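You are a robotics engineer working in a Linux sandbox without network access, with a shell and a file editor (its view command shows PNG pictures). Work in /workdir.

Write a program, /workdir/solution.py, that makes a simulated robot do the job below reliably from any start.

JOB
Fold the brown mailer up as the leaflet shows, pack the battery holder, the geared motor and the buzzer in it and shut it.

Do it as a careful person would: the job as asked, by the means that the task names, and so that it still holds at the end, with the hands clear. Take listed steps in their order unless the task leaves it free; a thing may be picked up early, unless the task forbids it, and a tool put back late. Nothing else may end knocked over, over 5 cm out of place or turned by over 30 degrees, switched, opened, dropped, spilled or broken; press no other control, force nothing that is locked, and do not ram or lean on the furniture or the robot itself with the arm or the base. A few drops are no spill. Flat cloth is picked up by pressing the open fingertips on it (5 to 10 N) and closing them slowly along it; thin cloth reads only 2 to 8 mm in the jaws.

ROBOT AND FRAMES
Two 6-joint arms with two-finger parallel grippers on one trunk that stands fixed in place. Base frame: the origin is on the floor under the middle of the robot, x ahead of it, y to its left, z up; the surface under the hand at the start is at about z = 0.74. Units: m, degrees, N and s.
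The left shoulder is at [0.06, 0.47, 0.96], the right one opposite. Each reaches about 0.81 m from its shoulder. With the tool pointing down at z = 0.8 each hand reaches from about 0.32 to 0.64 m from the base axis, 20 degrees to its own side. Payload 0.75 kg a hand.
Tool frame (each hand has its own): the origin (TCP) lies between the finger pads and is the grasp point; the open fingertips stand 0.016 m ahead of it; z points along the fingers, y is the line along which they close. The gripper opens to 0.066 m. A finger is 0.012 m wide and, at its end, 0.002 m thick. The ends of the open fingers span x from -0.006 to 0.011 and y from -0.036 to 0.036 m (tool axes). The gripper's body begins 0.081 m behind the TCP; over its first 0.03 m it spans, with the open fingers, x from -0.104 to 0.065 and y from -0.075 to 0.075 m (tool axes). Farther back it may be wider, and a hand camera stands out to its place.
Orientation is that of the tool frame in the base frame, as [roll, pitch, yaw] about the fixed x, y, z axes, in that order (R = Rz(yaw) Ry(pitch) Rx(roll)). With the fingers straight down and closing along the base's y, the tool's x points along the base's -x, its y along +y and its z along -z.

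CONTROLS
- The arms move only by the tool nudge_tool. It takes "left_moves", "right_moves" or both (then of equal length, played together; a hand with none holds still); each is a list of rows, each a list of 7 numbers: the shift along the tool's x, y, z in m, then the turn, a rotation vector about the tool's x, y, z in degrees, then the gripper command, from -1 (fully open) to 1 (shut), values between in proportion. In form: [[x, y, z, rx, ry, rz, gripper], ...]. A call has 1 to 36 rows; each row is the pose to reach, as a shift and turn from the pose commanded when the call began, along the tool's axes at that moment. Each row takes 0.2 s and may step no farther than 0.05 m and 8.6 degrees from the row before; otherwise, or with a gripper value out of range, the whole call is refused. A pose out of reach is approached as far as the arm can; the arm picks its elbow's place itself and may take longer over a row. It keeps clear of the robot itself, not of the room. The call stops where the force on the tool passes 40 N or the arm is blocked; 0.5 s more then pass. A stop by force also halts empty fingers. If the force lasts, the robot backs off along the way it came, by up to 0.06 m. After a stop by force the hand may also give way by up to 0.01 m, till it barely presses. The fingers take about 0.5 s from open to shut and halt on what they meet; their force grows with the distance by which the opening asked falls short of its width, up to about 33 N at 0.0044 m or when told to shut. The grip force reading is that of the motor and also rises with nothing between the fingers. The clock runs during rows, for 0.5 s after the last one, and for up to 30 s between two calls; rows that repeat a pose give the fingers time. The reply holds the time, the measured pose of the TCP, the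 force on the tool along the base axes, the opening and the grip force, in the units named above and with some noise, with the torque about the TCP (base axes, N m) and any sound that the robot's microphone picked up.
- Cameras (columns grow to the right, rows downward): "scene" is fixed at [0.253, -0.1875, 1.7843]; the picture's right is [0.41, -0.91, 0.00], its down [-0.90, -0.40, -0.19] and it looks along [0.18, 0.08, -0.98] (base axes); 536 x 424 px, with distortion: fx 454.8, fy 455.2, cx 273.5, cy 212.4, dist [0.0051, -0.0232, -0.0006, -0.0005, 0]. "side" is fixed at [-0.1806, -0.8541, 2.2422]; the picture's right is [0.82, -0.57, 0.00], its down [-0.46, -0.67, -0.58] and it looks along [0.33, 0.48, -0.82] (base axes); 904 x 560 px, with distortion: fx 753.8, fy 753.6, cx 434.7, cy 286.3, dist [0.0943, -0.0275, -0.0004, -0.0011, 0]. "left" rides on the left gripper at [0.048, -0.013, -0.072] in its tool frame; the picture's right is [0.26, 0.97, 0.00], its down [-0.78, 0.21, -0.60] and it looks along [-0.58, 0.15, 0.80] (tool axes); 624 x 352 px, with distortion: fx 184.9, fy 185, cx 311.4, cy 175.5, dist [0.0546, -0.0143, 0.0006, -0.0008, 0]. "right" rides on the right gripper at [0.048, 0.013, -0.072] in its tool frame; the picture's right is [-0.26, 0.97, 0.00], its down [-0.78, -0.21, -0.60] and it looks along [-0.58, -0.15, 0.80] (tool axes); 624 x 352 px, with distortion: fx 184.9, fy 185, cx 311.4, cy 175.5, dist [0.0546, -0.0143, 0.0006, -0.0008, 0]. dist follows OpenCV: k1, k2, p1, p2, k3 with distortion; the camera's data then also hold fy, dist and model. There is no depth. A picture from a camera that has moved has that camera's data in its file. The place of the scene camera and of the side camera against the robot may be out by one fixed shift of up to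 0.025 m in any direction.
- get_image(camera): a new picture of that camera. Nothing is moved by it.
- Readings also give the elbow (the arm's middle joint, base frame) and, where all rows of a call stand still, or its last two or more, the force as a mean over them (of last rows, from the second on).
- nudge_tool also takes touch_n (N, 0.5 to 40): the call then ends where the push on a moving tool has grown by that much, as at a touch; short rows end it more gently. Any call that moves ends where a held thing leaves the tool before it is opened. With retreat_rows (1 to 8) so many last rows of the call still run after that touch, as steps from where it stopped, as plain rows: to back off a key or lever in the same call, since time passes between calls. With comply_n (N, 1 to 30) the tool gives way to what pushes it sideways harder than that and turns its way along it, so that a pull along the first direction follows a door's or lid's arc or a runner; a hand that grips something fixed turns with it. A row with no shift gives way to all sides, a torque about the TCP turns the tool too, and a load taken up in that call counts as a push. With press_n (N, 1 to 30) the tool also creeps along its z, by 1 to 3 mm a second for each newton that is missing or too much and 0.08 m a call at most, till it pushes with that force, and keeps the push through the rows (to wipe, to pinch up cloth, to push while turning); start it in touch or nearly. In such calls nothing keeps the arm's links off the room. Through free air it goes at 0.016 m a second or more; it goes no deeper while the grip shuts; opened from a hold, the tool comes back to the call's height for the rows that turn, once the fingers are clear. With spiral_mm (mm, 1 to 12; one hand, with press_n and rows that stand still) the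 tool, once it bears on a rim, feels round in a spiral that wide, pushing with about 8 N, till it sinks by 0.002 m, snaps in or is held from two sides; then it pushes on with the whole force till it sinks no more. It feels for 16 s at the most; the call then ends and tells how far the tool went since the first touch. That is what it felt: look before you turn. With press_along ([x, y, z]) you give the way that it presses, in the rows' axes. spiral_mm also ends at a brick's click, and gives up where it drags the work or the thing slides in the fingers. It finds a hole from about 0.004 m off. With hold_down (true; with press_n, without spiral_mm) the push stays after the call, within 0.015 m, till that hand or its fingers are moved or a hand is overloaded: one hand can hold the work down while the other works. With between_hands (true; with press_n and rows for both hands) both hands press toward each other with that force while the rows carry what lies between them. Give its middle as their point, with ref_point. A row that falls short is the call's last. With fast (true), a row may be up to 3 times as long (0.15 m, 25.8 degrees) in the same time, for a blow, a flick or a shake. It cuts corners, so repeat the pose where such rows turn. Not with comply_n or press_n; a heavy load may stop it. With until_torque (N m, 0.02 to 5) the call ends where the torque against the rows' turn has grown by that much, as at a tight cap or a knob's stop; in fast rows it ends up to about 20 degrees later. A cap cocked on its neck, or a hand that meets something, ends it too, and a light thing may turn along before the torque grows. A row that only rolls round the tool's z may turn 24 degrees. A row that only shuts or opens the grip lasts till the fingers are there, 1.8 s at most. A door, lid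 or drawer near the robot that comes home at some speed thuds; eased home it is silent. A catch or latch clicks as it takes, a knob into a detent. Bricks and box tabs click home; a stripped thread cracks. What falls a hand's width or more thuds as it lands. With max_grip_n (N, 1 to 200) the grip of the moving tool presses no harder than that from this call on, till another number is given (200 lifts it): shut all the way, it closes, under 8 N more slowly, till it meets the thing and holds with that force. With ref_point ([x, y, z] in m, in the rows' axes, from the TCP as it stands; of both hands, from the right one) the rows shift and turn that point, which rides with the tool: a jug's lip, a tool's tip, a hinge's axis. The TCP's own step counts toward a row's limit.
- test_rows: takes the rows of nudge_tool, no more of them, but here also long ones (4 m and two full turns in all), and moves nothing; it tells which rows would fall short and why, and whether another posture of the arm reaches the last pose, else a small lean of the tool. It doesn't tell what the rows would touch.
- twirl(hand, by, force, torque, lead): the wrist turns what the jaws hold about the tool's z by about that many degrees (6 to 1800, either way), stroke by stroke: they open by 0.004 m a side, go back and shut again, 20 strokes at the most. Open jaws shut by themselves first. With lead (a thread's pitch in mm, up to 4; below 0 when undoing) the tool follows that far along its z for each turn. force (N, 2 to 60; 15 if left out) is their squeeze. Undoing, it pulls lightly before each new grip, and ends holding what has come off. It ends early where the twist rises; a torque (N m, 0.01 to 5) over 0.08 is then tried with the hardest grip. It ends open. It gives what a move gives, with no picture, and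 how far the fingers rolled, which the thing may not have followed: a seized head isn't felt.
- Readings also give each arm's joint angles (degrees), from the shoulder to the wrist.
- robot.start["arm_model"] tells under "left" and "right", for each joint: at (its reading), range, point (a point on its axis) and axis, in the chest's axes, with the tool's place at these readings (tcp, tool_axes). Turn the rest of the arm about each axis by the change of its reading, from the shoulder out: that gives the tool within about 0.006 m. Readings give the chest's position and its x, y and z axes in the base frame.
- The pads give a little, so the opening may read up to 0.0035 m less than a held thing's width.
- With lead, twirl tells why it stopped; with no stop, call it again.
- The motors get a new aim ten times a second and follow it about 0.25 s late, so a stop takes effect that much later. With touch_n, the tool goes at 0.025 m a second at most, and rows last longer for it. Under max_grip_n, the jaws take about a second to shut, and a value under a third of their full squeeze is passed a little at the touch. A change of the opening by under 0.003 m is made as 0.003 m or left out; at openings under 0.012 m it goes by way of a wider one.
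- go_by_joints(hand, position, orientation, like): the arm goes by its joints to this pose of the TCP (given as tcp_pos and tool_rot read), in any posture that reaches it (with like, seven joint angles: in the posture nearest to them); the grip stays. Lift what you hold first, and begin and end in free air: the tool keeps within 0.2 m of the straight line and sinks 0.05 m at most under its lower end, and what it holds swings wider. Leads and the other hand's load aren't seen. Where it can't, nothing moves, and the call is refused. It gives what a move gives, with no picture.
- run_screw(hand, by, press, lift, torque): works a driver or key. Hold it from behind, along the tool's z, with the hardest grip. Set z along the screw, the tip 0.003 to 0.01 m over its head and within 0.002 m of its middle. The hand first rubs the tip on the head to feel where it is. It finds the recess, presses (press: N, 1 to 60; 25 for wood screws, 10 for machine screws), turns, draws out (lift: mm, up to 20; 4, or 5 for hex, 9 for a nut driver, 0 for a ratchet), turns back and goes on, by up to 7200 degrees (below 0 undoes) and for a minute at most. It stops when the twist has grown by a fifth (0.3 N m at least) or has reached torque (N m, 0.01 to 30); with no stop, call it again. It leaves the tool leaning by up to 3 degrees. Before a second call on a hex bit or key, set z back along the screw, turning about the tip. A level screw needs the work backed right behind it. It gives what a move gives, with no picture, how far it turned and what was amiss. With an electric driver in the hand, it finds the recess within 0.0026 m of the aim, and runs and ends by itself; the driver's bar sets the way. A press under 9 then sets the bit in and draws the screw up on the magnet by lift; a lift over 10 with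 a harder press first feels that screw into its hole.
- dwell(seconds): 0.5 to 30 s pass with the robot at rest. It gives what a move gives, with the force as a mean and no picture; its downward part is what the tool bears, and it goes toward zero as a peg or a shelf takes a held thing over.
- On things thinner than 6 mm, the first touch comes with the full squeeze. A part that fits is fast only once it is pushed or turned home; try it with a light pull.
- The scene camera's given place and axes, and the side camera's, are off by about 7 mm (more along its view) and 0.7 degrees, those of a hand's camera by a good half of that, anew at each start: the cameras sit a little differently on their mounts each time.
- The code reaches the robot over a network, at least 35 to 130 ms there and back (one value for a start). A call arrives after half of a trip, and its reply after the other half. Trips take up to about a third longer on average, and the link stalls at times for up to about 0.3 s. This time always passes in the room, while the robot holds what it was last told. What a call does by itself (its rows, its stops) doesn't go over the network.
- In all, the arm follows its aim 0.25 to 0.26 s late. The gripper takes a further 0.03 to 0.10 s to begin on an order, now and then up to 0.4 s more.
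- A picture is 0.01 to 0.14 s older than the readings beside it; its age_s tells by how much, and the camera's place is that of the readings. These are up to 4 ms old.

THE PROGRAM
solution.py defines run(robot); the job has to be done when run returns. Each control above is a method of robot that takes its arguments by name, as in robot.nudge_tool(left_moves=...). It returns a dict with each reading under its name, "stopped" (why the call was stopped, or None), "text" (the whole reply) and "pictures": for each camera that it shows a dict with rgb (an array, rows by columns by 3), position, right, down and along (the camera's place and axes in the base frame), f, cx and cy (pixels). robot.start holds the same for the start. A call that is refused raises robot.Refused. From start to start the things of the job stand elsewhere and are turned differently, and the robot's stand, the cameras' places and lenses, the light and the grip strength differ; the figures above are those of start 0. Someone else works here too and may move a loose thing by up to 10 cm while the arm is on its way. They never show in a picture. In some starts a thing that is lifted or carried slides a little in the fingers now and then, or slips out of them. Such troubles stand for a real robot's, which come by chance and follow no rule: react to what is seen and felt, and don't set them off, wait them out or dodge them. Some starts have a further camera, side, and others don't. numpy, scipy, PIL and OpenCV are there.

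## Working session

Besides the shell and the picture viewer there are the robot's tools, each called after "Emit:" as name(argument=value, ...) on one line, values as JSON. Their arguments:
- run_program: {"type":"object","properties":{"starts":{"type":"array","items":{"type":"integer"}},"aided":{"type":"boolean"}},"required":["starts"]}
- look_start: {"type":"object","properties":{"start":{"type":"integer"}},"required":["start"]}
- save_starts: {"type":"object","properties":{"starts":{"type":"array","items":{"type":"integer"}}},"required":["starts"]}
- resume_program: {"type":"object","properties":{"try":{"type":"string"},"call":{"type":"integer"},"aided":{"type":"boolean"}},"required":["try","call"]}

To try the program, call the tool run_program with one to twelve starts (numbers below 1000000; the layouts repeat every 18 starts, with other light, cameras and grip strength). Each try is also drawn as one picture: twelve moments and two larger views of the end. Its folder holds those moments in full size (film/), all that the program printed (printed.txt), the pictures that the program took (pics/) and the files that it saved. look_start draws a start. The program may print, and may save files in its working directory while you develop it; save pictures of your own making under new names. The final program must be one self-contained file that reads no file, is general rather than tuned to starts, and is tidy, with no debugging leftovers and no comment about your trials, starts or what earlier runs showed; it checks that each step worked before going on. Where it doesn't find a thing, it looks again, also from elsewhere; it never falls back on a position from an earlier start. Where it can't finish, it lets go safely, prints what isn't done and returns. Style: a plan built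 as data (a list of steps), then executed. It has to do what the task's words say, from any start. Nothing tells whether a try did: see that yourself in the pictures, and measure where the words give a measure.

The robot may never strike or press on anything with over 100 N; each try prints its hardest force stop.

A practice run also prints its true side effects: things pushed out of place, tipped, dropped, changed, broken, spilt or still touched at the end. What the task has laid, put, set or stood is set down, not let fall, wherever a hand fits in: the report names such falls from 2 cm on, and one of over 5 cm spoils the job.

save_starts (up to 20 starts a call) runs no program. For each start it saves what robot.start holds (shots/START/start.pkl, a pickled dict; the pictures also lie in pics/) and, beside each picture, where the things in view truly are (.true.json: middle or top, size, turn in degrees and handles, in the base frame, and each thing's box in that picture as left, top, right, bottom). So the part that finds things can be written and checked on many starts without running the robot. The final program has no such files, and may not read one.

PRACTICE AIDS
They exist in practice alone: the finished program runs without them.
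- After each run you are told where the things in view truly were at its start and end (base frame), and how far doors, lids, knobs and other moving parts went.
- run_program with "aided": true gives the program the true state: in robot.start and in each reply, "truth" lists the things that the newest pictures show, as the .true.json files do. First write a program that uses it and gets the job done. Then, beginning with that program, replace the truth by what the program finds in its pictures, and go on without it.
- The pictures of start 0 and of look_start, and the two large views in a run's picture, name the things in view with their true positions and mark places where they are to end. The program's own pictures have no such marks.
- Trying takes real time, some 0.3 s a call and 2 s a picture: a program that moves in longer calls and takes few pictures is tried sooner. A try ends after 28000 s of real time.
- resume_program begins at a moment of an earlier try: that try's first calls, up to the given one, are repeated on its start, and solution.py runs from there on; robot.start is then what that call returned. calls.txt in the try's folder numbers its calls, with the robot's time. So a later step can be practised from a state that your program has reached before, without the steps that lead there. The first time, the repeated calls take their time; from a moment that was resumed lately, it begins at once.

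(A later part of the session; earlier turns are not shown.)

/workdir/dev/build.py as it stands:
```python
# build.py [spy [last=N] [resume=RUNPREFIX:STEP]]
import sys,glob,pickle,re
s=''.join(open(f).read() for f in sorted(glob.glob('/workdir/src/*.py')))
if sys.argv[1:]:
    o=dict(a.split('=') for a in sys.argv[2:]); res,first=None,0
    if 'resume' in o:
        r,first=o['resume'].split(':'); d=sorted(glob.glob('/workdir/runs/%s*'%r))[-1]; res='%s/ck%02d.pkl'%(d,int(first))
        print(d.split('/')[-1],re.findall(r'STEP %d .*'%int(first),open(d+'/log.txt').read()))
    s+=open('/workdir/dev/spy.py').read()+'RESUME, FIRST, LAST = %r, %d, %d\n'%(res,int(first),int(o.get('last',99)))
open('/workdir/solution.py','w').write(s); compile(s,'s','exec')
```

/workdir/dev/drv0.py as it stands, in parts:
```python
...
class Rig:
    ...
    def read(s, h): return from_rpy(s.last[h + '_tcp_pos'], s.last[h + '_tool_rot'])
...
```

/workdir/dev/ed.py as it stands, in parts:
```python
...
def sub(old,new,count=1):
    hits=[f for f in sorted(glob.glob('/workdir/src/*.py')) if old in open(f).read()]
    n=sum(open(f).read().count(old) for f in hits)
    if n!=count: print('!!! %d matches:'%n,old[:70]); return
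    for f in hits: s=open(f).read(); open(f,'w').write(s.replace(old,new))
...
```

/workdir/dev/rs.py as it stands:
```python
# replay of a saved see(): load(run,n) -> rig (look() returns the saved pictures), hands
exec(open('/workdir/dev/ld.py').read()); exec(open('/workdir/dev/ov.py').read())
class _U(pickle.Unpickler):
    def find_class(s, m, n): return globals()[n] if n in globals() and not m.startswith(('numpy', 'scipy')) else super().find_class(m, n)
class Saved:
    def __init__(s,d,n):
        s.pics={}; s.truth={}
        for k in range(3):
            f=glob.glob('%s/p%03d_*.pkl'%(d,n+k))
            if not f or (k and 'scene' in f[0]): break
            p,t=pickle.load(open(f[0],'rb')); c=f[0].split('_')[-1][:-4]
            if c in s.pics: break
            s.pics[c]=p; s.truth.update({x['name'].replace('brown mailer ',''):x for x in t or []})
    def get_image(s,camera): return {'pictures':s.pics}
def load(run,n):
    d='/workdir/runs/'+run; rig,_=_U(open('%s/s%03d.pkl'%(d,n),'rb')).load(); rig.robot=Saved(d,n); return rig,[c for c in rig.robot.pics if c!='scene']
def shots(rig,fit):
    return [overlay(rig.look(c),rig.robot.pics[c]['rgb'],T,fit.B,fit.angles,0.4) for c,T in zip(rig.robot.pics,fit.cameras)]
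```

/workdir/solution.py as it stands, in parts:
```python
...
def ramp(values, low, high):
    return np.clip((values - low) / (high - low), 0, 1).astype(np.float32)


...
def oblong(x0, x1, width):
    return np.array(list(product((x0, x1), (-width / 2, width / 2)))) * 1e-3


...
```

```bash
cd /workdir; cat src/00_head.py src/20_view.py src/50_survey.py
```

```text
"""Folds the brown mailer, packs the battery holder, the geared motor and the buzzer in it, and shuts it.

The job is the list of steps that build_plan() returns; execute() runs each step until its check holds.
Card springs back to about 0.6 of a fold that was held for a while, so creases are over-folded and held.

The box frame has its origin under the middle of the mailer's base, X to the right, Y toward the lid, Z up.
Lengths are in metres and forces in newtons. Crease angles and tool leans are in degrees, the rest in radians.
"""
import re
from collections import namedtuple
from contextlib import contextmanager, suppress
from functools import partial
from itertools import product

import cv2
import numpy as np
from scipy.spatial.transform import Rotation

TABLE = 0.74
HANDS = ('left', 'right')
OWN = {'left': -1, 'right': 1}
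OTHER = {'left': 'right', 'right': 'left'}
EX, EY, EZ = np.eye(3)


class Trouble(Exception):
    """A move or a look that did not go as meant."""


# ---------------------------------------------------------------- geometry

def sind(a):
    return np.sin(np.radians(a))


def cosd(a):
    return np.cos(np.radians(a))


def unit(v):
    return np.asarray(v, float) / (np.linalg.norm(v) + 1e-12)


def ry(a):
    c, s = np.cos(a), np.sin(a)
    return np.array([[c, 0, s], [0, 1, 0], [-s, 0, c]])


def rz(a):
    c, s = np.cos(a), np.sin(a)
    return np.array([[c, -s, 0], [s, c, 0], [0, 0, 1]])


def turn(vector):
    return cv2.Rodrigues(np.array(vector, float))[0]


def pose(R=np.eye(3), p=(0, 0, 0)):
    T = np.eye(4)
    T[:3, :3], T[:3, 3] = R, p
    return T


def inv(T):
    return pose(T[:3, :3].T, -T[:3, :3].T @ T[:3, 3])


def apply(T, points):
    return np.asarray(points, float) @ T[:3, :3].T + T[:3, 3]


def exp6(v):
    return pose(turn(v[3:]), v[:3])


def log6(T):
    return np.r_[T[:3, 3], Rotation.from_matrix(T[:3, :3]).as_rotvec()]


def flat(x, y, yaw):
    """A frame that lies on the table."""
    return pose(rz(yaw), [x, y, TABLE])


def heading(T):
    return np.arctan2(T[1, 0], T[0, 0])


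def between(A, B, share):
    """The frame on the table that lies this share of the way from A to B."""
    x, y = A[:2, 3] + share * (B[:2, 3] - A[:2, 3])
    return flat(x, y, heading(A) + share * heading(inv(A) @ B))


def close(A, B, metres, degrees):
    return np.linalg.norm(A[:2, 3] - B[:2, 3]) < metres and abs(np.degrees(heading(inv(A) @ B))) < degrees


def solve(residual, x, sigma, scale):
    """Robust least squares from x on, with a prior of spread sigma about zero."""
    prior = 1 / np.asarray(sigma, float) ** 2
    for k in range(4):
        r = residual(x)
        if k % 2 == 0:
            J = np.stack([(residual(x + e) - r) / 1e-6 for e in 1e-6 * np.eye(len(x))], 1)
        w = 1 / (1 + (r / scale) ** 2)
        x = x - np.linalg.solve(J.T @ (J * w[:, None]) + np.diag(prior), J.T @ (w * r) + prior * x)
    return x


# ---------------------------------------------------------------- pictures

def sample(picture, uv):
    """The picture's values at a two-dimensional array of pixels; nan beyond its rim."""
    uv = uv.astype(np.float32)
    return cv2.remap(picture, uv[..., 0], uv[..., 1], cv2.INTER_LINEAR,
                     borderMode=cv2.BORDER_CONSTANT, borderValue=np.nan)


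def ramp(values, low, high):
    return np.clip((values - low) / (high - low), 0, 1).astype(np.float32)


FINGER = 1e-3 * np.array([*product((-3, 10), (-1.5, 3.5), [17]), *product((-25, 25), (1, 30), (-39, -65))])


class View:
    """A picture and its camera. Colours are reckoned against the grey of the table."""

    def __init__(self, picture):
        self.focal = np.array([picture['f'], picture.get('fy', picture['f'])])
        self.centre = np.array([picture['cx'], picture['cy']])
        self.dist = np.array(picture.get('dist', np.zeros(5)), float)
        U, _, V = np.linalg.svd(np.c_[picture['right'], picture['down'], picture['along']])
        self.given = self.T = pose(U @ V, picture['position'])
        rgb = cv2.GaussianBlur(np.asarray(picture['rgb'], np.float32), (0, 0), 0.7)
        self.size = np.array(rgb.shape[1::-1])
        level = rgb.mean(-1)
        grey = (np.ptp(rgb, axis=-1) < 0.27 * level) & (level > 0.55 * np.percentile(level, 90))
        table = np.median(rgb[grey], 0) if grey.mean() > 0.02 else np.percentile(level, 85)
        red, green, blue = np.moveaxis(rgb / np.float32(table), -1, 0)
        self.light = (red + green + blue) / 3
        self.warmth = (red - blue) / (3 * self.light + 0.2)
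        self.yellow = (green - blue) / (3 * self.light + 0.2)
        self.brown = ramp(self.warmth, 0.08, 0.13)
        self.bare = (1 - self.brown) * ramp(self.light, 0.5, 0.65)
        self.clear = self.brown + self.bare          # not hidden by the dark arms
        self.past_fingers = np.ones_like(self.light)

    def pixel(self, X):
        """The pixels of points that are given in the camera's frame."""
        z = np.maximum(X[..., 2], 1e-4)
        x, y = X[..., 0] / z, X[..., 1] / z
        k1, k2, p1, p2, k3 = self.dist
        r2 = np.minimum(x * x + y * y, 4.2)
        gain = 1 + r2 * (k1 + r2 * (k2 + r2 * k3))
        return np.stack([x * gain + 2 * p1 * x * y + p2 * (r2 + 2 * x * x),
                         y * gain + p1 * (r2 + 2 * y * y) + 2 * p2 * x * y], -1) * self.focal + self.centre

    def project(self, points, T=None):
        return self.pixel(apply(inv(self.T if T is None else T), points))

    def mask_fingers(self, mount, width):
        for side in (1, -1):
            outline = self.project((FINGER + width / 2 * EY) * [1, side, 1], mount)
            cv2.fillConvexPoly(self.past_fingers, cv2.convexHull(np.int32(outline)), 0)

    def holds(self, uv, rim=5):
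        return (uv >= rim).all(-1) & (uv < self.size - rim).all(-1)

    def rays(self, uv):
        K = np.array([[self.focal[0], 0, self.centre[0]], [0, self.focal[1], self.centre[1]], [0, 0, 1]])
        xy = cv2.undistortPointsIter(np.asarray(uv, float).reshape(-1, 1, 2), K, self.dist, None, None,
                                     (cv2.TERM_CRITERIA_COUNT, 20, 0)).reshape(-1, 2)
        return np.c_[xy, np.ones(len(xy))]


class Grid:
    """Square cells over a part of the table; columns run along x and rows along y."""

    def __init__(self, low, high, cell):
        self.low, self.cell = np.array(low, float), cell
        self.points = np.stack(np.meshgrid(*(np.arange(a, b, cell) for a, b in zip(low, high))), -1)
        self.shape = self.points.shape[:2]

    def pixel(self, points):
        return (points - self.low) / self.cell

    def seen(self, view, picture, height=0.0):
        """One of a view's pictures as it would look from above, if all in it lay at this height."""
        return sample(picture, view.project(np.dstack([self.points, np.full(self.shape, TABLE + height)])))

    def best(self, score):
        """The highest of the cells' scores, and its x and y."""
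        return score.max(), *self.points[np.unravel_index(score.argmax(), self.shape)]


def correlate(picture, stencil):
    return cv2.filter2D(picture, -1, stencil.astype(np.float32), borderType=cv2.BORDER_CONSTANT)


WORKSPACE = ((0.1, -0.7), (0.85, 0.7))


def find_blank(view, yaws):
    """The rough place of the flat blank, and the share of it that the view shows there."""
    grid = Grid(*WORKSPACE, 0.007)
    card = np.nan_to_num(grid.seen(view, view.brown - view.bare))
    n = int(0.33 / grid.cell)
    found = []
    for yaw in yaws:
        shape = (draw_blank(pose(rz(yaw)), lambda p: p / grid.cell + n, (2 * n + 1,) * 2) >= 0).astype(np.float32)
        stencil = 2 * shape - cv2.dilate(shape, np.ones((5, 5)))
        found.append((*grid.best(correlate(card, stencil / np.abs(stencil).sum())), yaw))
    score, *place = max(found)
    return flat(*place), score


def find_table_edges(view, B):
    """The straight lines that pass close before the flat blank, each as its normal and its offset along that."""
    grid = Grid((0.1, -0.6), (0.65, 0.6), 0.003)
    light = np.nan_to_num(grid.seen(view, view.light))
    free = cv2.erode((grid.seen(view, view.bare) > 0.5).astype(np.uint8), np.ones((9, 9))) > 0
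    slope = np.stack(np.gradient(light - cv2.GaussianBlur(light, (0, 0), 2.5))[::-1], -1)[free]
    lines = []
    for angle in np.arange(-45, 45.1, 0.5):
        normal = np.array([cosd(angle), sind(angle)])
        first = (apply(B, CORNERS)[:, :2] @ normal).min() - 0.08
        band = ((grid.points[free] @ normal - first) / grid.cell).astype(int)
        near = (band > 0) & (band < 36)
        length = np.abs(np.bincount(band[near], np.clip(slope[near] @ normal / 0.02, -1, 1) * grid.cell, 36))
        lines.append((length.max(), *normal, first + grid.cell * length.argmax()))
    edges = [line[1:] for i, line in enumerate(lines) if line[0] > 0.1 and line == max(lines[max(i - 12, 0):i + 13])]
    return np.array(edges + [(1, 0, min(apply(B, CORNERS)[:, 0].min(), 0.2))])


def oblong(x0, x1, width):
    return np.array(list(product((x0, x1), (-width / 2, width / 2)))) * 1e-3


Thing = namedtuple('Thing', 'width spot top feature parts')   # spot, top: where along it to grip and to press
THINGS = {  # parts: outline, height, and the feature's value there
    'battery holder': Thing(0.034, 0, 0, lambda v: ramp(v.light, 0.7, 0.4) * (1 - v.brown),
                            [(oblong(-34, 34, 34), 0.018, 1)]),
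    'geared motor': Thing(0.023, -0.004, -0.012, lambda v: ramp(v.yellow, 0.12, 0.22) - 0.4 * ramp(v.light, 0.7, 0.3),
                          [(oblong(25, 32.5, 17), 0.017, -0.4), (oblong(4, 25, 20), 0.017, -0.15),
                           (oblong(-32.5, 4.5, 22.5), 0.019, 1)]),
    'buzzer': Thing(0.033, 0, 0, lambda v: ramp(v.light, 0.9, 1.35),
                    [(oblong(-24, 24, 8), 0.002, 0.7),
                     (0.0165 * np.c_[cosd(np.arange(0, 360, 15)), sind(np.arange(0, 360, 15))], 0.017, 1)])}


def match_thing(view, thing, grid, yaws, lean):
    """The best likeness of a thing within the grid, and its x, y and yaw; lean is the parallax for each metre."""
    feature = np.nan_to_num(grid.seen(view, thing.feature(view) * view.past_fingers, 0.009))
    n, rim = int(0.07 / grid.cell), 2 * int(0.01 / grid.cell) + 1
    found = []
    for yaw in yaws:
        shape = np.zeros((2 * n + 1,) * 2, np.float32)
        for outline, height, value in thing.parts:
            corners = np.concatenate([outline @ rz(yaw)[:2, :2].T + lean * (z - 0.009) for z in (0, height)])
            hull = cv2.convexHull(np.round(8 * (corners / grid.cell + n)).astype(np.int32))
            cv2.fillConvexPoly(shape, hull, value, shift=3)
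        weight = cv2.dilate(np.float32(shape != 0), cv2.getStructuringElement(cv2.MORPH_ELLIPSE, (rim, rim)))
        weight /= weight.sum()
        level = ramp(correlate(feature, (shape == 1) / (shape == 1).sum()), 0.2, 0.45)
        shape = cv2.GaussianBlur(shape, (0, 0), 0.8)
        shape -= (shape * weight).sum()
        spread = np.abs(correlate(feature ** 2, weight) - correlate(feature, weight) ** 2) + 0.1 ** 2
        likeness = correlate(feature, shape * weight) / np.sqrt(spread * (shape ** 2 * weight).sum())
        found.append((*grid.best(likeness * level), yaw))
    return max(found)


def find_thing(view, name, window=WORKSPACE):
    """Where a thing lies on the table, and how alike the picture is there, from 0 to 1."""
    thing = THINGS[name]
    _, x, y, _ = match_thing(view, thing, Grid(*window, 0.004), np.radians(np.arange(0, 360, 20)), np.zeros(2))
    eye, spot = view.T[:3, 3], np.array([x, y])
    lean = np.clip((spot - eye[:2]) / (eye[2] - TABLE - 0.009), -2, 2)
    grid = Grid(spot - 0.07, spot + 0.07, 0.0015)
    score, *place = match_thing(view, thing, grid, np.radians(np.arange(0, 360, 5)), lean)
    return flat(*place), score


# ---------------------------------------------------------------- looking

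LOOKS = [  # the tool's tilt, its bearing and roll, and the spot looked at, ahead of the blank's middle and aside
    (10, 90, 0, 0.02, 0.08), (40, 60, 50, 0.06, 0.08), (50, 100, 100, 0.0, 0.1), (15, 130, 60, 0.0, 0.02),
    (45, 110, -20, 0.08, 0.06), (40, 25, -50, 0.1, 0.06), (15, 0, -80, 0.04, 0.08), (50, 70, 0, 0.0, 0.03)]
LIKE_ENOUGH = 0.74
EASY_POSTURE = np.radians([0, 10, 90, 0, 80, 0])
SQUARE = -np.pi / 2                # the yaw at which the lid points straight away from the robot


def hovering(rig, hand, x, aside, z, roll=0):
    """The joint angles at which a hand hangs over the table on its own side."""
    above = stop(hand, flat(x, 0, SQUARE), [aside, 0, z], -EZ, way(roll - 90, 0))
    return rig.arms[hand].joints(above.T, EASY_POSTURE)


def stand_aside(rig):
    for hand in HANDS:
        rig.jump(hand, hovering(rig, hand, 0.28, 0.6, 0.33))


def lookouts(rig):
    """Views of the whole table: the scene camera's with the arms out of its way, then those of the hands."""
    stand_aside(rig)
    yield rig.look('scene')
    for spot, hand in product([(0.32, 0.5, 0.26, 0), (0.32, 0.34, 0.26, 50), (0.45, 0.36, 0.26, 110)], HANDS):
        rig.swing(hand, hovering(rig, hand, *spot))
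        yield rig.look(hand)


def sight_fingers(view, mount, width, reach):
    """Seeks the fingers' dark outline within reach pixels of where a camera on this mount should show it."""
    outer, inner = np.array([[0.0083, width / 2 + 0.0019, TIP[2]], [-0.0014, width / 2, TIP[2]]])
    back, belly = np.array([[0.2, 0.44, -1], [-0.35, 0.1, -1]])
    core = (outer + inner + 0.02 * (back + belly)) / 2
    one = np.array([(p + t * d, d, core) for p, d in ((outer, back), (inner, belly)) for t in np.arange(1, 10) * 0.003]
                   + [(inner + t * EX, EX, core) for t in (0.0025, 0.004, 0.0055, 0.007)])
    points, ways, cores = np.moveaxis(np.r_[one, one * [1, -1, 1]], 1, 0)
    uv = view.project(points, mount)
    out = (view.project(points + 0.001 * ways, mount) - uv)[:, ::-1] * [1, -1]
    out *= (np.sign((out * (uv - view.project(cores, mount))).sum(1)) / np.linalg.norm(out, axis=1))[:, None]
    offsets = np.arange(-reach, reach + 0.01, 0.5)
    dark, before, after, bright = (sample(view.light, uv[:, None] + (offsets[:, None] + k) * out[:, None])
                                   / np.percentile(view.light, 85) for k in (-2.5, -1, 1, 2.5))
    offset, height = peak(np.where((dark < 0.45) & (bright > 0.55), after - before, -1), offsets)
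    ok = height > 0.12
    return Sighting(None, points[ok], out[ok], (uv + offset[:, None] * out)[ok], None, reach, None)


def fit_mount(arm, view):
    """Corrects a hand camera's mount by the fingers in its picture, if they show well."""
    def residual(x):
        return misses(view, arm.given_mount @ exp6(x), seen, seen.point)

    flaw = arm.flaws[6:12]
    for reach in (24, 16, 10, 6, 3):
        seen = sight_fingers(view, arm.given_mount @ exp6(flaw), arm.width, reach)
        flaw = solve(residual, flaw, FLAW_SPREAD[6:12], reach / 4)
    if (np.abs(residual(flaw)) < 0.7).sum() >= 36:
        arm.finger_marks.append((view, seen))
        arm.flaws[6:12] = flaw
        view.T = arm.tool() @ arm.mount()


def register(view, B, shake):
    """Fits a roughly known camera to the flat blank at B."""
    rough, _ = find_blank(view, heading(B) + np.radians(np.arange(-12, 13, 2)))
    fits = []
    for view.T in (view.T, B @ inv(rough) @ view.T):
        fits.append(fit_card([view], B, {}, {}, (1e-6, 1e-6), shake, (26, 18, 12, 8, 5, 3, 3)))
    return max(fits, key=lambda fit: fit.good.sum())


def calibrate(arms, B, shots):
    """Fits both arms' flaws to the camera poses in shots, and returns the blank's place that goes with them."""
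    def residual(x):
        blank, parts = B @ pose(rz(x[38]), [x[36], x[37], 0]), []
        for arm, flaws in zip(arms, x[:36].reshape(2, 18)):
            mount = arm.mount(flaws)
            parts += [weight @ log6(inv(blank) @ arm.tool(q, flaws) @ mount @ inv(camera))
                      for hand, q, camera, weight in shots if hand == arm.hand]
            parts += [misses(view, mount, seen, seen.point) for view, seen in arm.finger_marks]
        return np.concatenate(parts)

    x = np.r_[arms[0].flaws, arms[1].flaws, 0, 0, 0]
    for scale in (30, 2.5):
        x = solve(residual, x, np.r_[FLAW_SPREAD, FLAW_SPREAD, 0.015, 0.015, 0.03], scale)
    arms[0].flaws, arms[1].flaws = x[:36].reshape(2, 18)
    return B @ pose(rz(x[38]), [x[36], x[37], 0])


def looking_at(arm, B, tilt, bearing, roll, ahead, aside):
    """The joint angles for one of LOOKS, eased as far as the reach and the wrist demand."""
    tilt, bearing, roll = np.radians([tilt, OWN[arm.hand] * bearing, OWN[arm.hand] * roll])
    spot = B[:3, 3] + [ahead, -OWN[arm.hand] * aside, 0]
    for nearer, share in sorted(product(np.arange(0, 0.8, 0.04), (1, 0.8, 0.6, 0.4)), key=lambda k: k[0] - k[1]):
        R = rz(bearing) @ ry(-tilt * share) @ rz(roll - bearing) @ ry(np.pi)
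        gaze = R @ unit([-0.3, 0, 0.95])
        p = np.maximum(spot - gaze * 0.18 / max(-gaze[2], 0.7) - R @ arm.given_mount[:3, 3], [0.3, -1, TABLE + 0.09])
        p[0] = max(p[0], 0.27 + HAND * R[0, 2])
        q = arm.joints(pose(R, p + nearer * ([0.35, SHOULDER[arm.hand][1], p[2]] - p)), EASY_POSTURE)
        if within_limits(q, 0.08) and q[2] > 0.6 and q[4] > 0.35:
            return q
    raise Trouble('the mailer lies out of reach')


def survey(rig):
    """Finds the flat blank and uses it as a chart, to learn the arms' flaws and the cameras' true places."""
    arms, shots = list(rig.arms.values()), []
    for arm in arms:
        arm.flaws, arm.finger_marks = np.zeros(18), []
    for view in lookouts(rig):
        B, share = find_blank(view, np.radians(np.arange(-180, 180, 4)))
        if share > 0.45:
            break
    else:
        raise Trouble('the mailer is not to be seen')
    stand_aside(rig)
    before = rig.look('scene')
    for arm in arms:
        aside = arm.aim
        for look in LOOKS:
            rig.swing(arm.hand, looking_at(arm, B, *look))
            view = rig.look(arm.hand)
            if len(arm.finger_marks) < 2:
                fit_mount(arm, view)
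            fit = register(view, B, (0.015, 0.06))
            if fit.good.sum() > max(60, 0.7 * fit.expected.sum()):
                spread = np.linalg.inv(fit.information[-6:, -6:] + np.eye(6)) + np.diag(np.repeat([4e-4, 2e-3], 3) ** 2)
                shots.append((arm.hand, arm.q, inv(B) @ fit.cameras[0], np.linalg.inv(np.linalg.cholesky(spread))))
                B = calibrate(arms, B, shots)
        rig.swing(arm.hand, aside)
        if sum(shot[0] == arm.hand for shot in shots) < 5 or not arm.finger_marks:
            raise Trouble(f'the {arm.hand} camera got too few clear views')
    after = rig.look('scene')
    first, after.T = (register(view, B, (0.02, 0.012)).cameras[0] for view in (before, after))
    if np.abs(apply(inv(B) @ first @ inv(after.T) @ B, CORNERS) - CORNERS)[:, :2].max() > 0.004:
        raise Trouble('the mailer was moved during the survey')
    rig.scene, rig.B, rig.angles = after.T, B, dict.fromkeys(CREASES, 0.0)
    rig.table = np.r_[find_table_edges(after, B), [(-1, 0, -apply(B, CORNERS)[:, 0].max())]]


def see(rig, hands=HANDS):
    """Finds the box and its crease angles anew, with the scene camera and the cameras of these hands."""
    def merit(fit):
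        return fit.good.sum() - 0.4 * fit.expected.sum()

    views = [rig.look(camera) for camera in ('scene', *hands)]
    loose = {**dict.fromkeys(rig.unsure, 8.0), **dict.fromkeys(rig.locked, 0.3)}
    fit = fit_card(views, rig.B, rig.angles, loose)
    rough = find_box(views[0], rig.B, rig.angles)
    if not close(rough, fit.B, 0.008, 3):
        fit = max(fit, fit_card(views, rough, rig.angles, loose), key=merit)
    angles = dict(fit.angles)
    for name in rig.unsure:
        angles[name] = max([angles[name], *np.arange(0, rig.angles[name] + 25, 5)],
                           key=lambda angle: agreement(views, fit.B, {**angles, name: angle})
                           - 0.03 * abs(angle - rig.angles[name]))
    if angles != fit.angles or not close(rig.B, fit.B, 0.005, 2):
        fit = max(fit, fit_card(views, fit.B, angles, loose), key=merit)
    if fit.good.sum() < max(25, 0.36 * fit.expected.sum()):
        raise Trouble('the mailer does not look as it should')
    rig.B, rig.unsure = fit.B, []
    rig.angles.update({name: angle for name, angle in fit.angles.items() if name not in rig.locked})


def confirm(rig, *hands):
    """Looks once more before a touch, since the box may have been moved while the arm was on its way."""
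    believed = rig.B
    see(rig, hands)
    if not close(believed, rig.B, 0.02, 8):
        raise Trouble('the mailer is no longer where it was')


def find_things(rig, names=THINGS):
    for name in names:
        rig.things.pop(name, None)
    for view in lookouts(rig):
        for name in set(names) - set(rig.things):
            place, likeness = find_thing(view, name)
            if likeness > LIKE_ENOUGH:
                rig.things[name] = place
        if set(names) <= set(rig.things):
            return
    raise Trouble('not to be seen: ' + ', '.join(set(names) - set(rig.things)))
```

```bash
cd /workdir; cat dev/ed.py; cat > /tmp/e.py <<'EOF'
exec(open('/workdir/dev/ed.py').read())
sub("""Thing = namedtuple('Thing', 'width spot top feature parts')   # spot, top: where along it to grip and to press
THINGS = {  # parts: outline, height, and the feature's value there
    'battery holder': Thing(0.034, 0, 0, lambda v: ramp(v.light, 0.7, 0.4) * (1 - v.brown),
                            [(oblong(-34, 34, 34), 0.018, 1)]),
    'geared motor': Thing(0.023, -0.004, -0.012, lambda v: ramp(v.yellow, 0.12, 0.22) - 0.4 * ramp(v.light, 0.7, 0.3),
""","""# spot, top: where along a thing to grip and to press; specks: the size of details that its feature passes over;
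# parts: each an outline, a height, and the feature's value there
Thing = namedtuple('Thing', 'width spot top specks feature parts')
THINGS = {
    'battery holder': Thing(0.034, 0, 0, 0.008, lambda v: ramp(v.light, 0.7, 0.4) * (1 - v.brown),
                            [(oblong(-34, 34, 34), 0.018, 1)]),
    'geared motor': Thing(0.023, -0.004, -0.012, 0,
                          lambda v: ramp(v.yellow, 0.12, 0.22) - 0.4 * ramp(v.light, 0.7, 0.3),
""")
sub("""'buzzer': Thing(0.033, 0, 0, lambda""","""'buzzer': Thing(0.033, 0, 0, 0.008, lambda""")
sub("""view.past_fingers, 0.009))
""","""view.past_fingers, 0.009))
    feature = cv2.morphologyEx(feature, cv2.MORPH_CLOSE, np.ones((2 * int(thing.specks / 2 / grid.cell) + 1,) * 2))
""")
EOF
python3 /tmp/e.py; python3 dev/things_eval.py 065 2>&1 | tail -12; python3 dev/build.py; python3 -m pyflakes solution.py 2>&1 | head; awk 'length>120{print FILENAME": "FNR": "length}' src/*.py
```

```text
import glob
def sub(old,new,count=1):
    hits=[f for f in sorted(glob.glob('/workdir/src/*.py')) if old in open(f).read()]
    n=sum(open(f).read().count(old) for f in hits)
    if n!=count: print('!!! %d matches:'%n,old[:70]); return
    for f in hits: s=open(f).read(); open(f,'w').write(s.replace(old,new))
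def put(name,new):
    """replace a top-level def/class"""
    import re
    for f in sorted(glob.glob('/workdir/src/*.py')):
        s=open(f).read(); m=re.search(r'^(def|class) %s\b.*?(?=^\S|\Z)'%name,s,re.S|re.M)
        if m: open(f,'w').write(s[:m.start()]+(new.strip('\n')+('\n\n\n' if m.end()<len(s) or not f.endswith('90_run.py') else '\n') if new else '')+s[m.end():]); return
    print('!!! no def',name)
('battery holder', False) 8 true min/med [0.92 0.94] false max 0.28 err [3.1  4.92]
('battery holder', True) 8 true min/med [0.8  0.91] false max 0.69 err [2.2  3.33]
('buzzer', False) 7 true min/med [0.81 0.86] false max 0.61 err [2.06 4.92]
('buzzer', True) 9 true min/med [0.82 0.86] false max 0.67 err [2.48 4.63]
('geared motor', False) 12 true min/med [0.86 0.89] false max 0.0 err [2.06 6.71]
('geared motor', True) 9 true min/med [0.81 0.86] false max -0.0 err [2.23 4.76]
python3.13: No module named pyflakes
src/70_fold.py: 92: 121
src/80_pack.py: 150: 122
```

```bash
cd /workdir; cat dev/spy.py; cat src/70_fold.py
```

```text
# ======================================================================== dev harness (never in the final file)
import pickle, os, sys, types, inspect, traceback, time
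np.set_printoptions(precision=1, suppress=True, linewidth=200)
def LOG(*a): print(*a, file=open('log.txt', 'a'))
def _where():
    skip = ('f', '_where', 'play', 'both', 'go', 'fly', 'take', 'look', 'execute', 'run', '_run', 'act', 'see', '<listcomp>', '<module>', '<lambda>', 'wait')
    fs = [f for f in inspect.stack(0) if f.frame.f_globals is globals() and f.function not in skip]
    return '<'.join('%s:%d' % (f.function, f.lineno) for f in fs)
def true_angles(T):
    ren = {'front wall': 'front', 'back wall': 'back', 'tuck flap': 'tuck'}
    return {ren.get(n, n.replace(' wall top', ' top').replace(' wall', '').replace(' lid wing', ' wing')): t['now'] for n, t in T.items() if 'now' in t}
def short(n): return n if ' ' not in n else ''.join(w[0] for w in n.split()).upper()
class Spy:
    def __init__(s, robot, n=0): s.r = robot; s.n = n; s.start = robot.start; s.Refused = robot.Refused; s.truth = {}; s.rig = None; s.clock = 0
    def __getattr__(s, name):
        def f(**kw):
            try: r = getattr(s.r, name)(**kw)
            except s.Refused as e: LOG('   REFUSED', name, _where(), str(e)[:200]); s.n += COUNT_REFUSED; raise
            s.n += 1; s.clock = r.get('clock', s.clock)
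            if name == 'get_image':
                pickle.dump((r['pictures'][kw['camera']], r.get('truth')), open('p%03d_%s.pkl' % (s.n, kw['camera']), 'wb'))
                s.truth.update({t['name'].replace('brown mailer ', ''): {**t, 'n': s.n} for t in r.get('truth', [])})
            line = '[%d] %.0fs %s %s' % (s.n, s.clock, kw.get('camera', name[:5]), _where())
            if name != 'get_image' and s.rig:
                for h, a in s.rig.arms.items():
                    if h + '_moves' in kw or name == 'dwell' or kw.get('hand') == h:
                        a.take(r); B = s.rig.B if s.rig.B is not None else np.eye(4); p = apply(inv(B) @ a.tool(), TIP); aim = apply(inv(B) @ a.tool(a.aim), TIP)
                        line += ' | %s %s off%s F%s w%.1f' % (h[0], p * 1e3, (p - aim) * 1e3, np.round(np.array(r[h + '_ft_force']) @ B[:3, :3]).astype(int), a.width * 1e3)
            print(line, file=open('moves.txt', 'a')); print('[%d] %s' % (s.n, r['text']), file=open('texts.txt', 'a'))
            for l in r['text'].split('\n'):
                if any(w in l for w in ('sound', 'heard', 'click', 'short', 'reach', 'itself', 'stopped')): LOG('   [%d] %s: %s' % (s.n, _where(), l[:200]))
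            return r
        return f
COUNT_REFUSED = 0
def _dump(obj, path):
    m = types.ModuleType(__name__); m.__dict__.update(globals()); sys.modules[__name__] = m; pickle.dump(obj, open(path, 'wb'))
def checkpoint(rig, name):
    spy = rig.robot; rig.robot = None; fm = {h: a.finger_marks for h, a in rig.arms.items()}
    for a in rig.arms.values(): a.finger_marks = []
    _dump((rig, spy.n), name + '.pkl'); rig.robot = spy
    for h, a in rig.arms.items(): a.finger_marks = fm[h]
class _U(pickle.Unpickler):
    def find_class(s, m, n): return globals()[n] if n in globals() and not m.startswith(('numpy', 'scipy')) else super().find_class(m, n)
def xyz(B): return '(%.3f %.3f %.1f)' % (*B[:2, 3], np.degrees(heading(B)))
def true_place(rig, name):
    t = rig.robot.truth.get(name)
    return t and flat(*t.get('centre', t.get('top', t.get('middle')))[:2], np.radians(t['yaw']))
def versus(rig, name, T):
    P = true_place(rig, name)
    if P is None or rig.B is None: return ''
    if not hasattr(rig, 'G'): rig.G = rig.B @ inv(true_place(rig, 'brown mailer'))
    D = inv(rig.G @ P) @ T; tilt = rig.robot.truth[name].get('tilt', 0)
    return 'err(%.1f %.1f %.1f)' % (*D[:2, 3] * 1e3, np.degrees(heading(D))) + (' tilt%s' % tilt if tilt else '')
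_see, _fit_card, _find_thing, _plan, _covered, _register = see, fit_card, find_thing, build_plan, contents, register
FITS = []
def fit_card(*a, **k): FITS.append(_fit_card(*a, **k)); return FITS[-1]
def see(rig, hands=HANDS):
    checkpoint(rig, 's%03d' % (rig.robot.n + 1)); had = getattr(rig, 'logged', {}); FITS.clear(); t0 = time.process_time()
    try: _see(rig, hands)
    finally:
        T = true_angles(rig.robot.truth); n = rig.robot.n
        show = [c for c in CREASES if abs(rig.angles[c] - had.get(c, (0, 0))[0]) > 2.5 or abs(T.get(c, 0) - had.get(c, (0, 0))[1]) > 2.5]
        rig.logged = {**had, **{c: (rig.angles[c], T.get(c, 0)) for c in show}}
        LOG(' [%d] %s' % (n - len(hands), _where().split('<')[-1]), xyz(rig.B), versus(rig, 'brown mailer', rig.B), ','.join('%d/%d' % (f.good.sum(), f.expected.sum()) for f in FITS),
            ' '.join('%s=%.0f' % (short(c), rig.angles[c]) + ('(%.0f)' % T[c] if c in T else '') for c in show))
def register(view, B, shake):
    f = _register(view, B, shake); D = log6(inv(B) @ f.cameras[0] @ inv(view.T) @ B); print('[%d] reg %d/%d' % (RIG.robot.n, f.good.sum(), f.expected.sum()), D[:3] * 1e3, np.degrees(D[3:]), file=open('moves.txt', 'a')); return f
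def find_thing(view, name, window=WORKSPACE):
    T, s = _find_thing(view, name, window); LOG(' [%d] %s %.2f' % (RIG.robot.n, name, s), xyz(T), versus(RIG, name, T)); return T, s
def contents(*a):
    c = _covered(*a); LOG(' [%d] covered %d' % (RIG.robot.n, 4 * len(c))); return c
class Enough(BaseException): pass
def build_plan():
    def wrap(i, step):
        def act(rig):
            if i > LAST: checkpoint(rig, 'ck%02d' % i); LOG('STEP', i, 'call', rig.robot.n, '(not run)'); raise Enough
            first = not os.path.exists('ck%02d.pkl' % i)
            if first: checkpoint(rig, 'ck%02d' % i)
            LOG('STEP' if first else 'AGAIN', i, step.what, 'call', rig.robot.n, 't=%.0f' % rig.robot.clock)
            try: step.act(rig)
            except Trouble as e: LOG('   TROUBLE [%d]' % rig.robot.n, str(e)[:150], ['%s:%d' % (f.name, f.lineno) for f in traceback.extract_tb(e.__traceback__)][1:4]); raise
            if i == 0: LOG('  ', xyz(rig.B), versus(rig, 'brown mailer', rig.B), *('%s %s' % (h, np.degrees(a.flaws[12:])) for h, a in rig.arms.items()))
            if i == 1: LOG('  ', xyz(rig.sideways), xyz(rig.bench), np.round(rig.table, 2).tolist())
        return step._replace(act=act)
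    return [wrap(i, step) for i, step in enumerate(_plan())][FIRST:]
def run(robot):
    global RIG
    if RESUME: rig, n = _U(open(RESUME, 'rb')).load(); rig.robot = Spy(robot, n)
    else: rig = Rig(Spy(robot))
    RIG = rig.robot.rig = rig
    try: undone = execute(rig, build_plan())
    except Enough: return
    withdraw(rig); rig.look('scene')
    LOG('END', [s.what for s in undone][:1], 'calls', rig.robot.n, 't=%.0f' % rig.robot.clock, ' '.join('%s=%.0f' % (short(c), a) for c, a in true_angles(rig.robot.truth).items()))
    print('Not done: ' + undone[0].what if undone else 'done')
# ---------------------------------------------------------------- holding the box

def post(rig, hand, x_hint=-EY):
    """Where a hand waits beside the box, with its camera on it; it waits higher if the lid points its way."""
    if -OWN[hand] * rig.B[1, 1] > 0.7:
        return stop(hand, squared(rig.B), [0.33, 0, 0.27], inward(65), x_hint, OPEN)
    return stop(hand, squared(rig.B), [0.24, 0, 0.11], inward(50), x_hint, OPEN)


def watch(rig):
    rig.fly({hand: post(rig, hand) for hand in HANDS})
    see(rig)


def pin(rig, hand, X, Y, dip, x_hint=-EY, width=0.0):
    """Holds the card down on the table with the fingertips."""
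    def at(height, force=0):
        return stop(hand, squared(rig.B), [X, Y, height], inward(dip), x_hint, width, push=-force * EZ)

    rig.fly({hand: at(0.05)})
    confirm(rig)
    rig.go(hand, at(0.012), 0.02)
    rig.go(hand, [at(0.0045), at(0.0038, 23)], 0.004)
    confirm(rig, OTHER[hand])


def pin_side(rig, hand):
    """Pins a flat side panel with both fingertips, so that the box cannot turn."""
    rig.fly({hand: post(rig, hand, EX)})
    pin(rig, hand, 0.158, 0, 46, EX, OPEN)


def unpin(rig, hand, height=0.05):
    rig.leave(hand, [rig.arms[hand].shifted(up * EZ) for up in (0.001, height)])


def on_front(hand, B, X, dip, width=0.0, height=0.038, wall=90, lift=0.0, force=0.0):
    """The fingers astride the front wall, which stands at the angle wall."""
    upward = np.array([0, -cosd(wall), sind(wall)])
    return stop(hand, B, [X, -WALL_Y, MID + lift] + height * upward, -sind(dip) * upward - cosd(dip) * EX, EX, width,
                push=-force * EZ)


def take_front(rig, hand, at, squeeze):
    """Grips the front wall from above; at gives the hand's stops for a place of the box."""
    rig.fly({hand: at(rig.B, width=0.04, height=0.09)})
    confirm(rig, OTHER[hand])
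    rig.go(hand, at(rig.B, width=0.04), 0.015)
    rig.settle(hand)
    rig.go(hand, [at(rig.B)] * 4, max_grip_n=squeeze)


def leave_front(rig, hand, at, B):
    rig.leave(hand, [at(B), *[at(B, width=0.03)] * 2, at(B, width=0.03, height=0.09)], 0.02, max_grip_n=200)


# ---------------------------------------------------------------- the front and back walls

def ray(angle):
    return np.array([cosd(angle), 0, sind(angle)])


def scooping(hand, W, X, Y, height):
    """The lower of the open fingers close over the table, to slide under a raised edge."""
    return stop(hand, W, [X, Y, height], inward(40), width=OPEN, finger=EX)


def under_flap(hand, W, crease, length, Y, angle, dip, depth, force, width):
    """The lower finger behind a flap that stands at this angle, its tip by depth within the flap's edge."""
    tip = [crease, Y, MID] + length * ray(angle) - depth * ray(max(angle, dip - 6)) - 0.0028 * ray(angle + 90)
    return stop(hand, W, tip, inward(dip), width=width, finger=EX, push=force * ray(angle + 90))


def pry_tuck(rig):
    """Levers the tuck up, one fingertip on the lid and one at the edge, so that a finger can get under it."""
    def at(lean, width, force=0, up=0.0):
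        return stop(hand, squared(rig.B), [TUCK_Y - 0.002, 0, 2 * MID + up], inward(88.3 + lean), width=0.064,
                    finger=-EX, push=force * inward(79 if lean else 90))._replace(width=width)

    hand = lid_side(rig)
    rig.fly({hand: at(0, OPEN, up=0.05)})
    confirm(rig, hand)
    rig.go(hand, at(0, OPEN, up=0.012), 0.02)
    rig.go(hand, at(0, OPEN, up=0.004), 0.004)
    rig.settle(hand, 0.0005, 3)
    rig.go(hand, [at(0, OPEN), at(0, OPEN, 26)], 0.003)
    rig.expect({'tuck': 9})
    for lean, squeeze in ((0, 13), (3, 13), (6, 17), (10, 17), (16, 17), (34, 17)):
        rig.go(hand, at(lean, 0, 26), 0.004, max_grip_n=squeeze)
        if rig.arms[hand].width < 0.05:
            break
    rig.leave(hand, [at(lean / 3, 0, 16), at(lean / 3, OPEN, 10), at(lean / 3, OPEN), at(lean / 3, OPEN, up=0.04)], 0.01)
    see(rig)


def raise_back(rig):
    """Carries the tuck's edge up and over, so that the lid levers the back wall off the table."""
    def carrying(angle, force):
        dip, depth = np.interp(angle, [0, 30, 110], [40, 26, 20]), np.interp(angle, [30, 70], [0.019, 0.03])
        return under_flap(hand, W, WALL_Y, TUCK_END - WALL_Y, 0, angle, dip, depth, force, OPEN)

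    hand = lid_side(rig)
    pin(rig, OTHER[hand], 0.015, 0, 58)
    W = squared(rig.B)
    rig.fly({hand: scooping(hand, W, 0.335, 0, 0.025)})
    rig.go(hand, scooping(hand, W, 0.312, 0, 0.0025), 0.02)
    rig.settle(hand)
    rig.go(hand, scooping(hand, W, 0.286, 0, 0.0025))
    rig.expect({'back': 52, 'lid': 1, 'tuck': 12})
    rig.go(hand, [carrying(angle, 1.7) for angle in range(6, 111, 8)], 0.015)
    rig.wait(8)
    rig.go(hand, [carrying(angle, 0) for angle in range(102, 39, -10)], 0.025)
    unpin(rig, OTHER[hand])
    rig.fly({hand: rig.arms[hand].shifted(0.09 * rig.B[:3, 1])})
    watch(rig)


def fold_front(rig):
    """Rocks the box back by its lid, gets a finger under the front wall and folds that over."""
    def on_lid(length, angle):
        return stop(holder, squared(rig.B), WALL_Y * EX + length * ray(slope + angle), inward(95))

    def folding(angle, force):
        dip, width = np.interp(angle, [15, 90, 150], [40, 28, 30]), np.interp(angle, [30, 90], [OPEN, 0.03])
        return under_flap(hand, squared(rig.B), WALL_Y, WALL_HEIGHT, -0.04, angle, dip, 0.018, force, width)

    def low(X, height):
        return scooping(hand, squared(rig.B), X, -0.04, height)

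    holder = lid_side(rig)
    hand = OTHER[holder]
    slope = rig.angles['back'] + 0.72 * rig.angles['lid']
    rig.fly({hand: [low(0.2, 0.09), low(0.18, 0.02)], holder: [on_lid(0.28, 12), on_lid(0.22, 9)]})
    confirm(rig)
    rig.go(holder, on_lid(0.22, -9), 0.008)
    rig.go(hand, [low(0.145, 0.005), low(0.108, 0.005)])
    rig.go(holder, on_lid(0.22, 9))
    rig.angles['front'] = 11
    pin(rig, holder, 0.011, 0.014, 76)
    rig.expect({'front': 87})
    rig.go(hand, [folding(angle, 6) for angle in range(15, 151, 15)], 0.006)
    rig.wait(30)
    rig.leave(hand, [folding(angle, 0) for angle in range(135, 74, -15)] + [low(0.16, 0.07)], 0.012)
    unpin(rig, holder, 0.16)
    rig.fly({holder: rig.arms[holder].shifted(0.04 * (EZ + rig.B[:3, 1]))})
    watch(rig)


def carry_to_bench(rig):
    """Lifts the box by its front wall and sets it down with the lid away from the robot."""
    hand = OTHER[lid_side(rig)]
    at = partial(on_front, hand, X=0, dip=90, wall=rig.angles['front'])
    rig.fly({hand: stop(hand, squared(rig.B), [0.16, -0.04, 0.12], -EZ, width=0.04)})
    take_front(rig, hand, at, 20)
    rig.go(hand, [at(between(rig.B, rig.bench, share), lift=0.012) for share in np.linspace(0, 1, 5)], 0.012)
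    rig.B = rig.bench
    rig.go(hand, at(rig.B), 0.005)
    leave_front(rig, hand, at, rig.B)
    rig.fly({hand: post(rig, hand, EX)})
    watch(rig)


def fold_back(rig):
    """Pushes the lid over from behind, close to the back wall, until that wall will stand upright."""
    def behind(angle, force=0, gap=0.0, out=0.0):
        X, Y, off, azimuth, dip = (np.interp(angle, [45, 95, 120, 145], values) for values in (
            (0.125, 0.09, 0.075, 0.075), (0.2, 0.154, 0.144, 0.144), (0.01, 0.004, 0.003, 0.003),
            (191, 205, 205, 195), (14, 12, 20, 30)))
        angles = {'back': angle, 'lid': np.interp(angle, [120, 146], [lid + 4, 2]) if force else lid}
        return stop(hand, rig.B, outside('lid', angles, X + out, Y, off + gap), way(azimuth, dip), -EZ,
                    push=force * frames(angles)['lid'][:3, 2])

    hand = lid_hand(rig)
    pin_side(rig, OTHER[hand])
    first, lid = rig.angles['back'], rig.angles['lid']
    rig.fly({hand: [post(rig, hand, EX), behind(first, gap=0.012, out=0.07), behind(first, gap=0.012)]})
    rig.expect({'back': 84, 'lid': lid})
    rig.go(hand, [behind(angle, 4) for angle in np.linspace(first, 146, 11)[1:]], 0.012)
    rig.wait(30)
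    rig.leave(hand, [behind(angle) for angle in range(130, 69, -15)] + [behind(70, out=0.09)], 0.02)
    unpin(rig, OTHER[hand])
    watch(rig)


# ---------------------------------------------------------------- the ears and the sides

EAR_FOLDED = 72


def sweep_flap(rig, hand, name, at, force):
    """Over-folds an upright flap with the side of the shut fingers; at gives their stop for each of its angles."""
    first = rig.angles[name]
    rig.fly({hand: [at(first, gap=0.013, out=0.05), at(first, gap=0.013)]})
    rig.expect({name: 92})
    rig.go(hand, [at(angle, force) for angle in np.linspace(first, 150, 13)[1:]], 0.008)
    rig.wait(30)
    rig.leave(hand, [at(angle) for angle in (135, 120, 100, 78)] + [at(78, out=0.07)], 0.02)


def finger_gap(angle):
    """How far the fingertips' middle stands off an upright flap that they touch."""
    return np.interp(angle, [0, 30, 90, 150], [0.009, 0.005, 0.0005, 0.004])


def fold_ears(rig, hand):
    def at(wall, angle, force=0, gap=0.0, out=0.0):
        name = f'right {wall} ear'
        angles = {wall: rig.angles[wall], name: angle}
        Y, azimuth = (0.0705, 180 - 0.08 * angle) if wall == 'back' else (-0.0705, 186)
        tip = outside(name, angles, 0.138, Y, finger_gap(angle) + gap) + out * np.array([1, 0, 0.6])
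        return stop(hand, rig.B, tip, way(azimuth, 38), push=force * frames(angles)[name][:3, 2])

    pin_side(rig, OTHER[hand])
    for wall in ('back', 'front'):
        if rig.angles[f'{hand} {wall} ear'] < EAR_FOLDED:
            sweep_flap(rig, hand, f'{hand} {wall} ear', partial(at, wall), 3)
    unpin(rig, OTHER[hand])
    watch(rig)


def on_inner(outer, top, inner, X, Y, gap=0.001):
    return outside('right inner', {'right outer': outer, 'right top': top, 'right inner': inner}, X, Y, gap)


def prebend_side(rig, hand):
    """With a finger under the side's end, stands the side up, bends its inner wall over, and lets it spring back."""
    def raising(angle):
        dip, width = np.interp(angle, [10, 96], [40, 28]), np.interp(angle, [30, 90], [OPEN, 0.04])
        return under_flap(hand, rig.B, SIDE_X, SIDE_END - SIDE_X, -0.02, angle, dip, 0.025, 2, width)

    rig.expect({f'{hand} outer': 45, f'{hand} top': 35})
    rig.go(hand, [raising(angle) for angle in range(8, 97, 8)], 0.012)
    rig.go(hand, [stop(hand, rig.B, on_inner(90, roll / 2, roll / 2, 0.213, -0.02, 0.0015), inward(28), width=0.04,
                       finger=EX, push=3 * ray(180 + roll)) for roll in (30, 45, 60, 75, 85)], 0.008)
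    rig.wait(5)
    rig.leave(hand, [stop(hand, rig.B, on_inner(outer, top, 0, 0.205, 0.004), inward(28))
                     for outer, top in ((90, 80), (90, 80), (70, 60), (48, 42), (30, 30))], 0.01)


def seat_back(rig, hand):
    """Nudges the back wall upright by the lid's wing, for the side can only close over an ear that stands square."""
    def at(X, Y):
        return stop(hand, rig.B, [X, Y, 0.125], inward(25))

    rig.go(hand, [at(0.23, 0.02), at(0.18, 0.117), at(0.125, 0.117)], 0.02)
    rig.go(hand, at(0.125, 0.047), 0.006)
    rig.leave(hand, [at(0.125, 0.09), at(0.17, 0.09), at(0.23, 0.02)])
    rig.expect({'back': 85})


def roll_side(rig, hand):
    """Rolls the inner wall over the ears and down, then squeezes and rocks it until its tabs find their slots."""
    def astride(outer, roll, gap=0.0, shut=False, lean=0, out=0.0):
        top = np.interp(roll, [0, 30, 105], [0, 20, 90])
        X, Y = np.interp(roll, [60, 180], [0.034, 0.054]), np.interp(roll, [60, 180], [0.004, 0.012])
        tip = on_inner(outer, top, roll - top, INNER_X + X, Y, 0.001 + gap)
        dip = np.interp(roll, [50, 90, 130, 160], [34, 56, 82, 96]) - lean
        width = 0.06 if outer < 90 else min((0.1008 + gap - tip[0]) / sind(dip) - 0.002, 0.064)
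        skew = np.interp(dip, [55, 80], [0, 35])
        return stop(hand, rig.B, tip + out * EX + shut * width / 2 * way(0, 90 - dip),
                    cosd(skew) * inward(dip) + sind(skew) * EY, width=0.0 if shut else width, finger=-EX)

    rig.clicks = 0
    rig.go(hand, [astride(28, 28), astride(45, 40)], 0.012)
    rig.expect({f'{hand} outer': 55, f'{hand} top': 50, f'{hand} inner': 50})
    rig.go(hand, [astride(60, 45), astride(75, 50), astride(89.9, 54)], 0.006)
    rig.go(hand, [astride(90, roll) for roll in (65, 78, 90, 103, 116, 130, 145, 160, 166)], 0.006)
    rig.go(hand, [astride(90, 172, shut=True)] * 4, max_grip_n=200)
    for leans in ((8, 16, 0), (16, 0), (20, 0), (20, 0)):
        for lean in leans:
            rig.go(hand, [astride(90, 178, shut=True, lean=lean)] * 2)
        if rig.arms[hand].width < 0.011:
            break
    else:
        raise Trouble('the tabs did not find their slots')
    rig.expect({f'{hand} outer': 90, f'{hand} top': 78, f'{hand} inner': 102})
    rig.leave(hand, [astride(90, roll, gap=0.004) for roll in (172, 160, 145, 130, 110, 90, 70, 50)]
              + [astride(90, 50, gap=0.004, out=0.05)], 0.01)


def lock_side(rig, hand):
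    """Presses on the side's top until the tabs have clicked home."""
    def at(X, height, force=0):
        return stop(hand, rig.B, [X, 0.004, height], inward(34), push=-force * EZ)

    rig.fly({hand: [at(0.125, 0.095), at(0.084, 0.085)]})
    for force in (20, 30):
        rig.go(hand, [at(0.084, 0.073), *[at(0.084, 0.071, force)] * 3], 0.005)
        if rig.clicks:
            break
    rig.leave(hand, [at(0.084, 0.073), at(0.084, 0.085), at(0.16, 0.1)])
    if not rig.clicks:
        raise Trouble('the tabs did not click home')
    locked = {f'{hand} {name}': angle for name, angle in
              (('front ear', 90), ('back ear', 90), ('outer', 90), ('top', 81), ('inner', 99))}
    locked.update(front=89.5, back=89, lid=0.5)
    rig.angles.update(locked)
    rig.locked |= set(locked)
    rig.unsure = []


def fold_side(rig, hand):
    """One hand holds the box by its front wall, and lifts it to let the other under the flat side."""
    holder = OTHER[hand]
    at, low = partial(on_front, holder, X=0.035, dip=66, height=0.04), partial(scooping, hand, rig.bench, Y=-0.02)
    rig.fly({holder: post(rig, holder, EX)})
    take_front(rig, holder, at, 20)
    rig.go(holder, [at(rig.B, lift=0.024), at(rig.bench, lift=0.024)], 0.008)
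    rig.B = rig.bench
    rig.angles['front'] = 89
    lies_flat = rig.angles[f'{hand} outer'] < 25
    if lies_flat:
        rig.fly({hand: [low(0.28, height=0.03), low(0.275, height=0.012)]})
        rig.go(hand, [low(0.255, height=0.007), low(0.22, height=0.007)])
        rig.angles[f'{hand} outer'] += 6
    rig.go(holder, [at(rig.bench), at(rig.bench, force=10)], 0.005)
    confirm(rig, hand)
    if lies_flat:
        prebend_side(rig, hand)
    if f'{holder} inner' not in rig.locked:
        seat_back(rig, hand)
    roll_side(rig, hand)
    lock_side(rig, hand)
    leave_front(rig, holder, at, rig.bench)
    rig.fly({holder: post(rig, holder, EX)})
    watch(rig)
```

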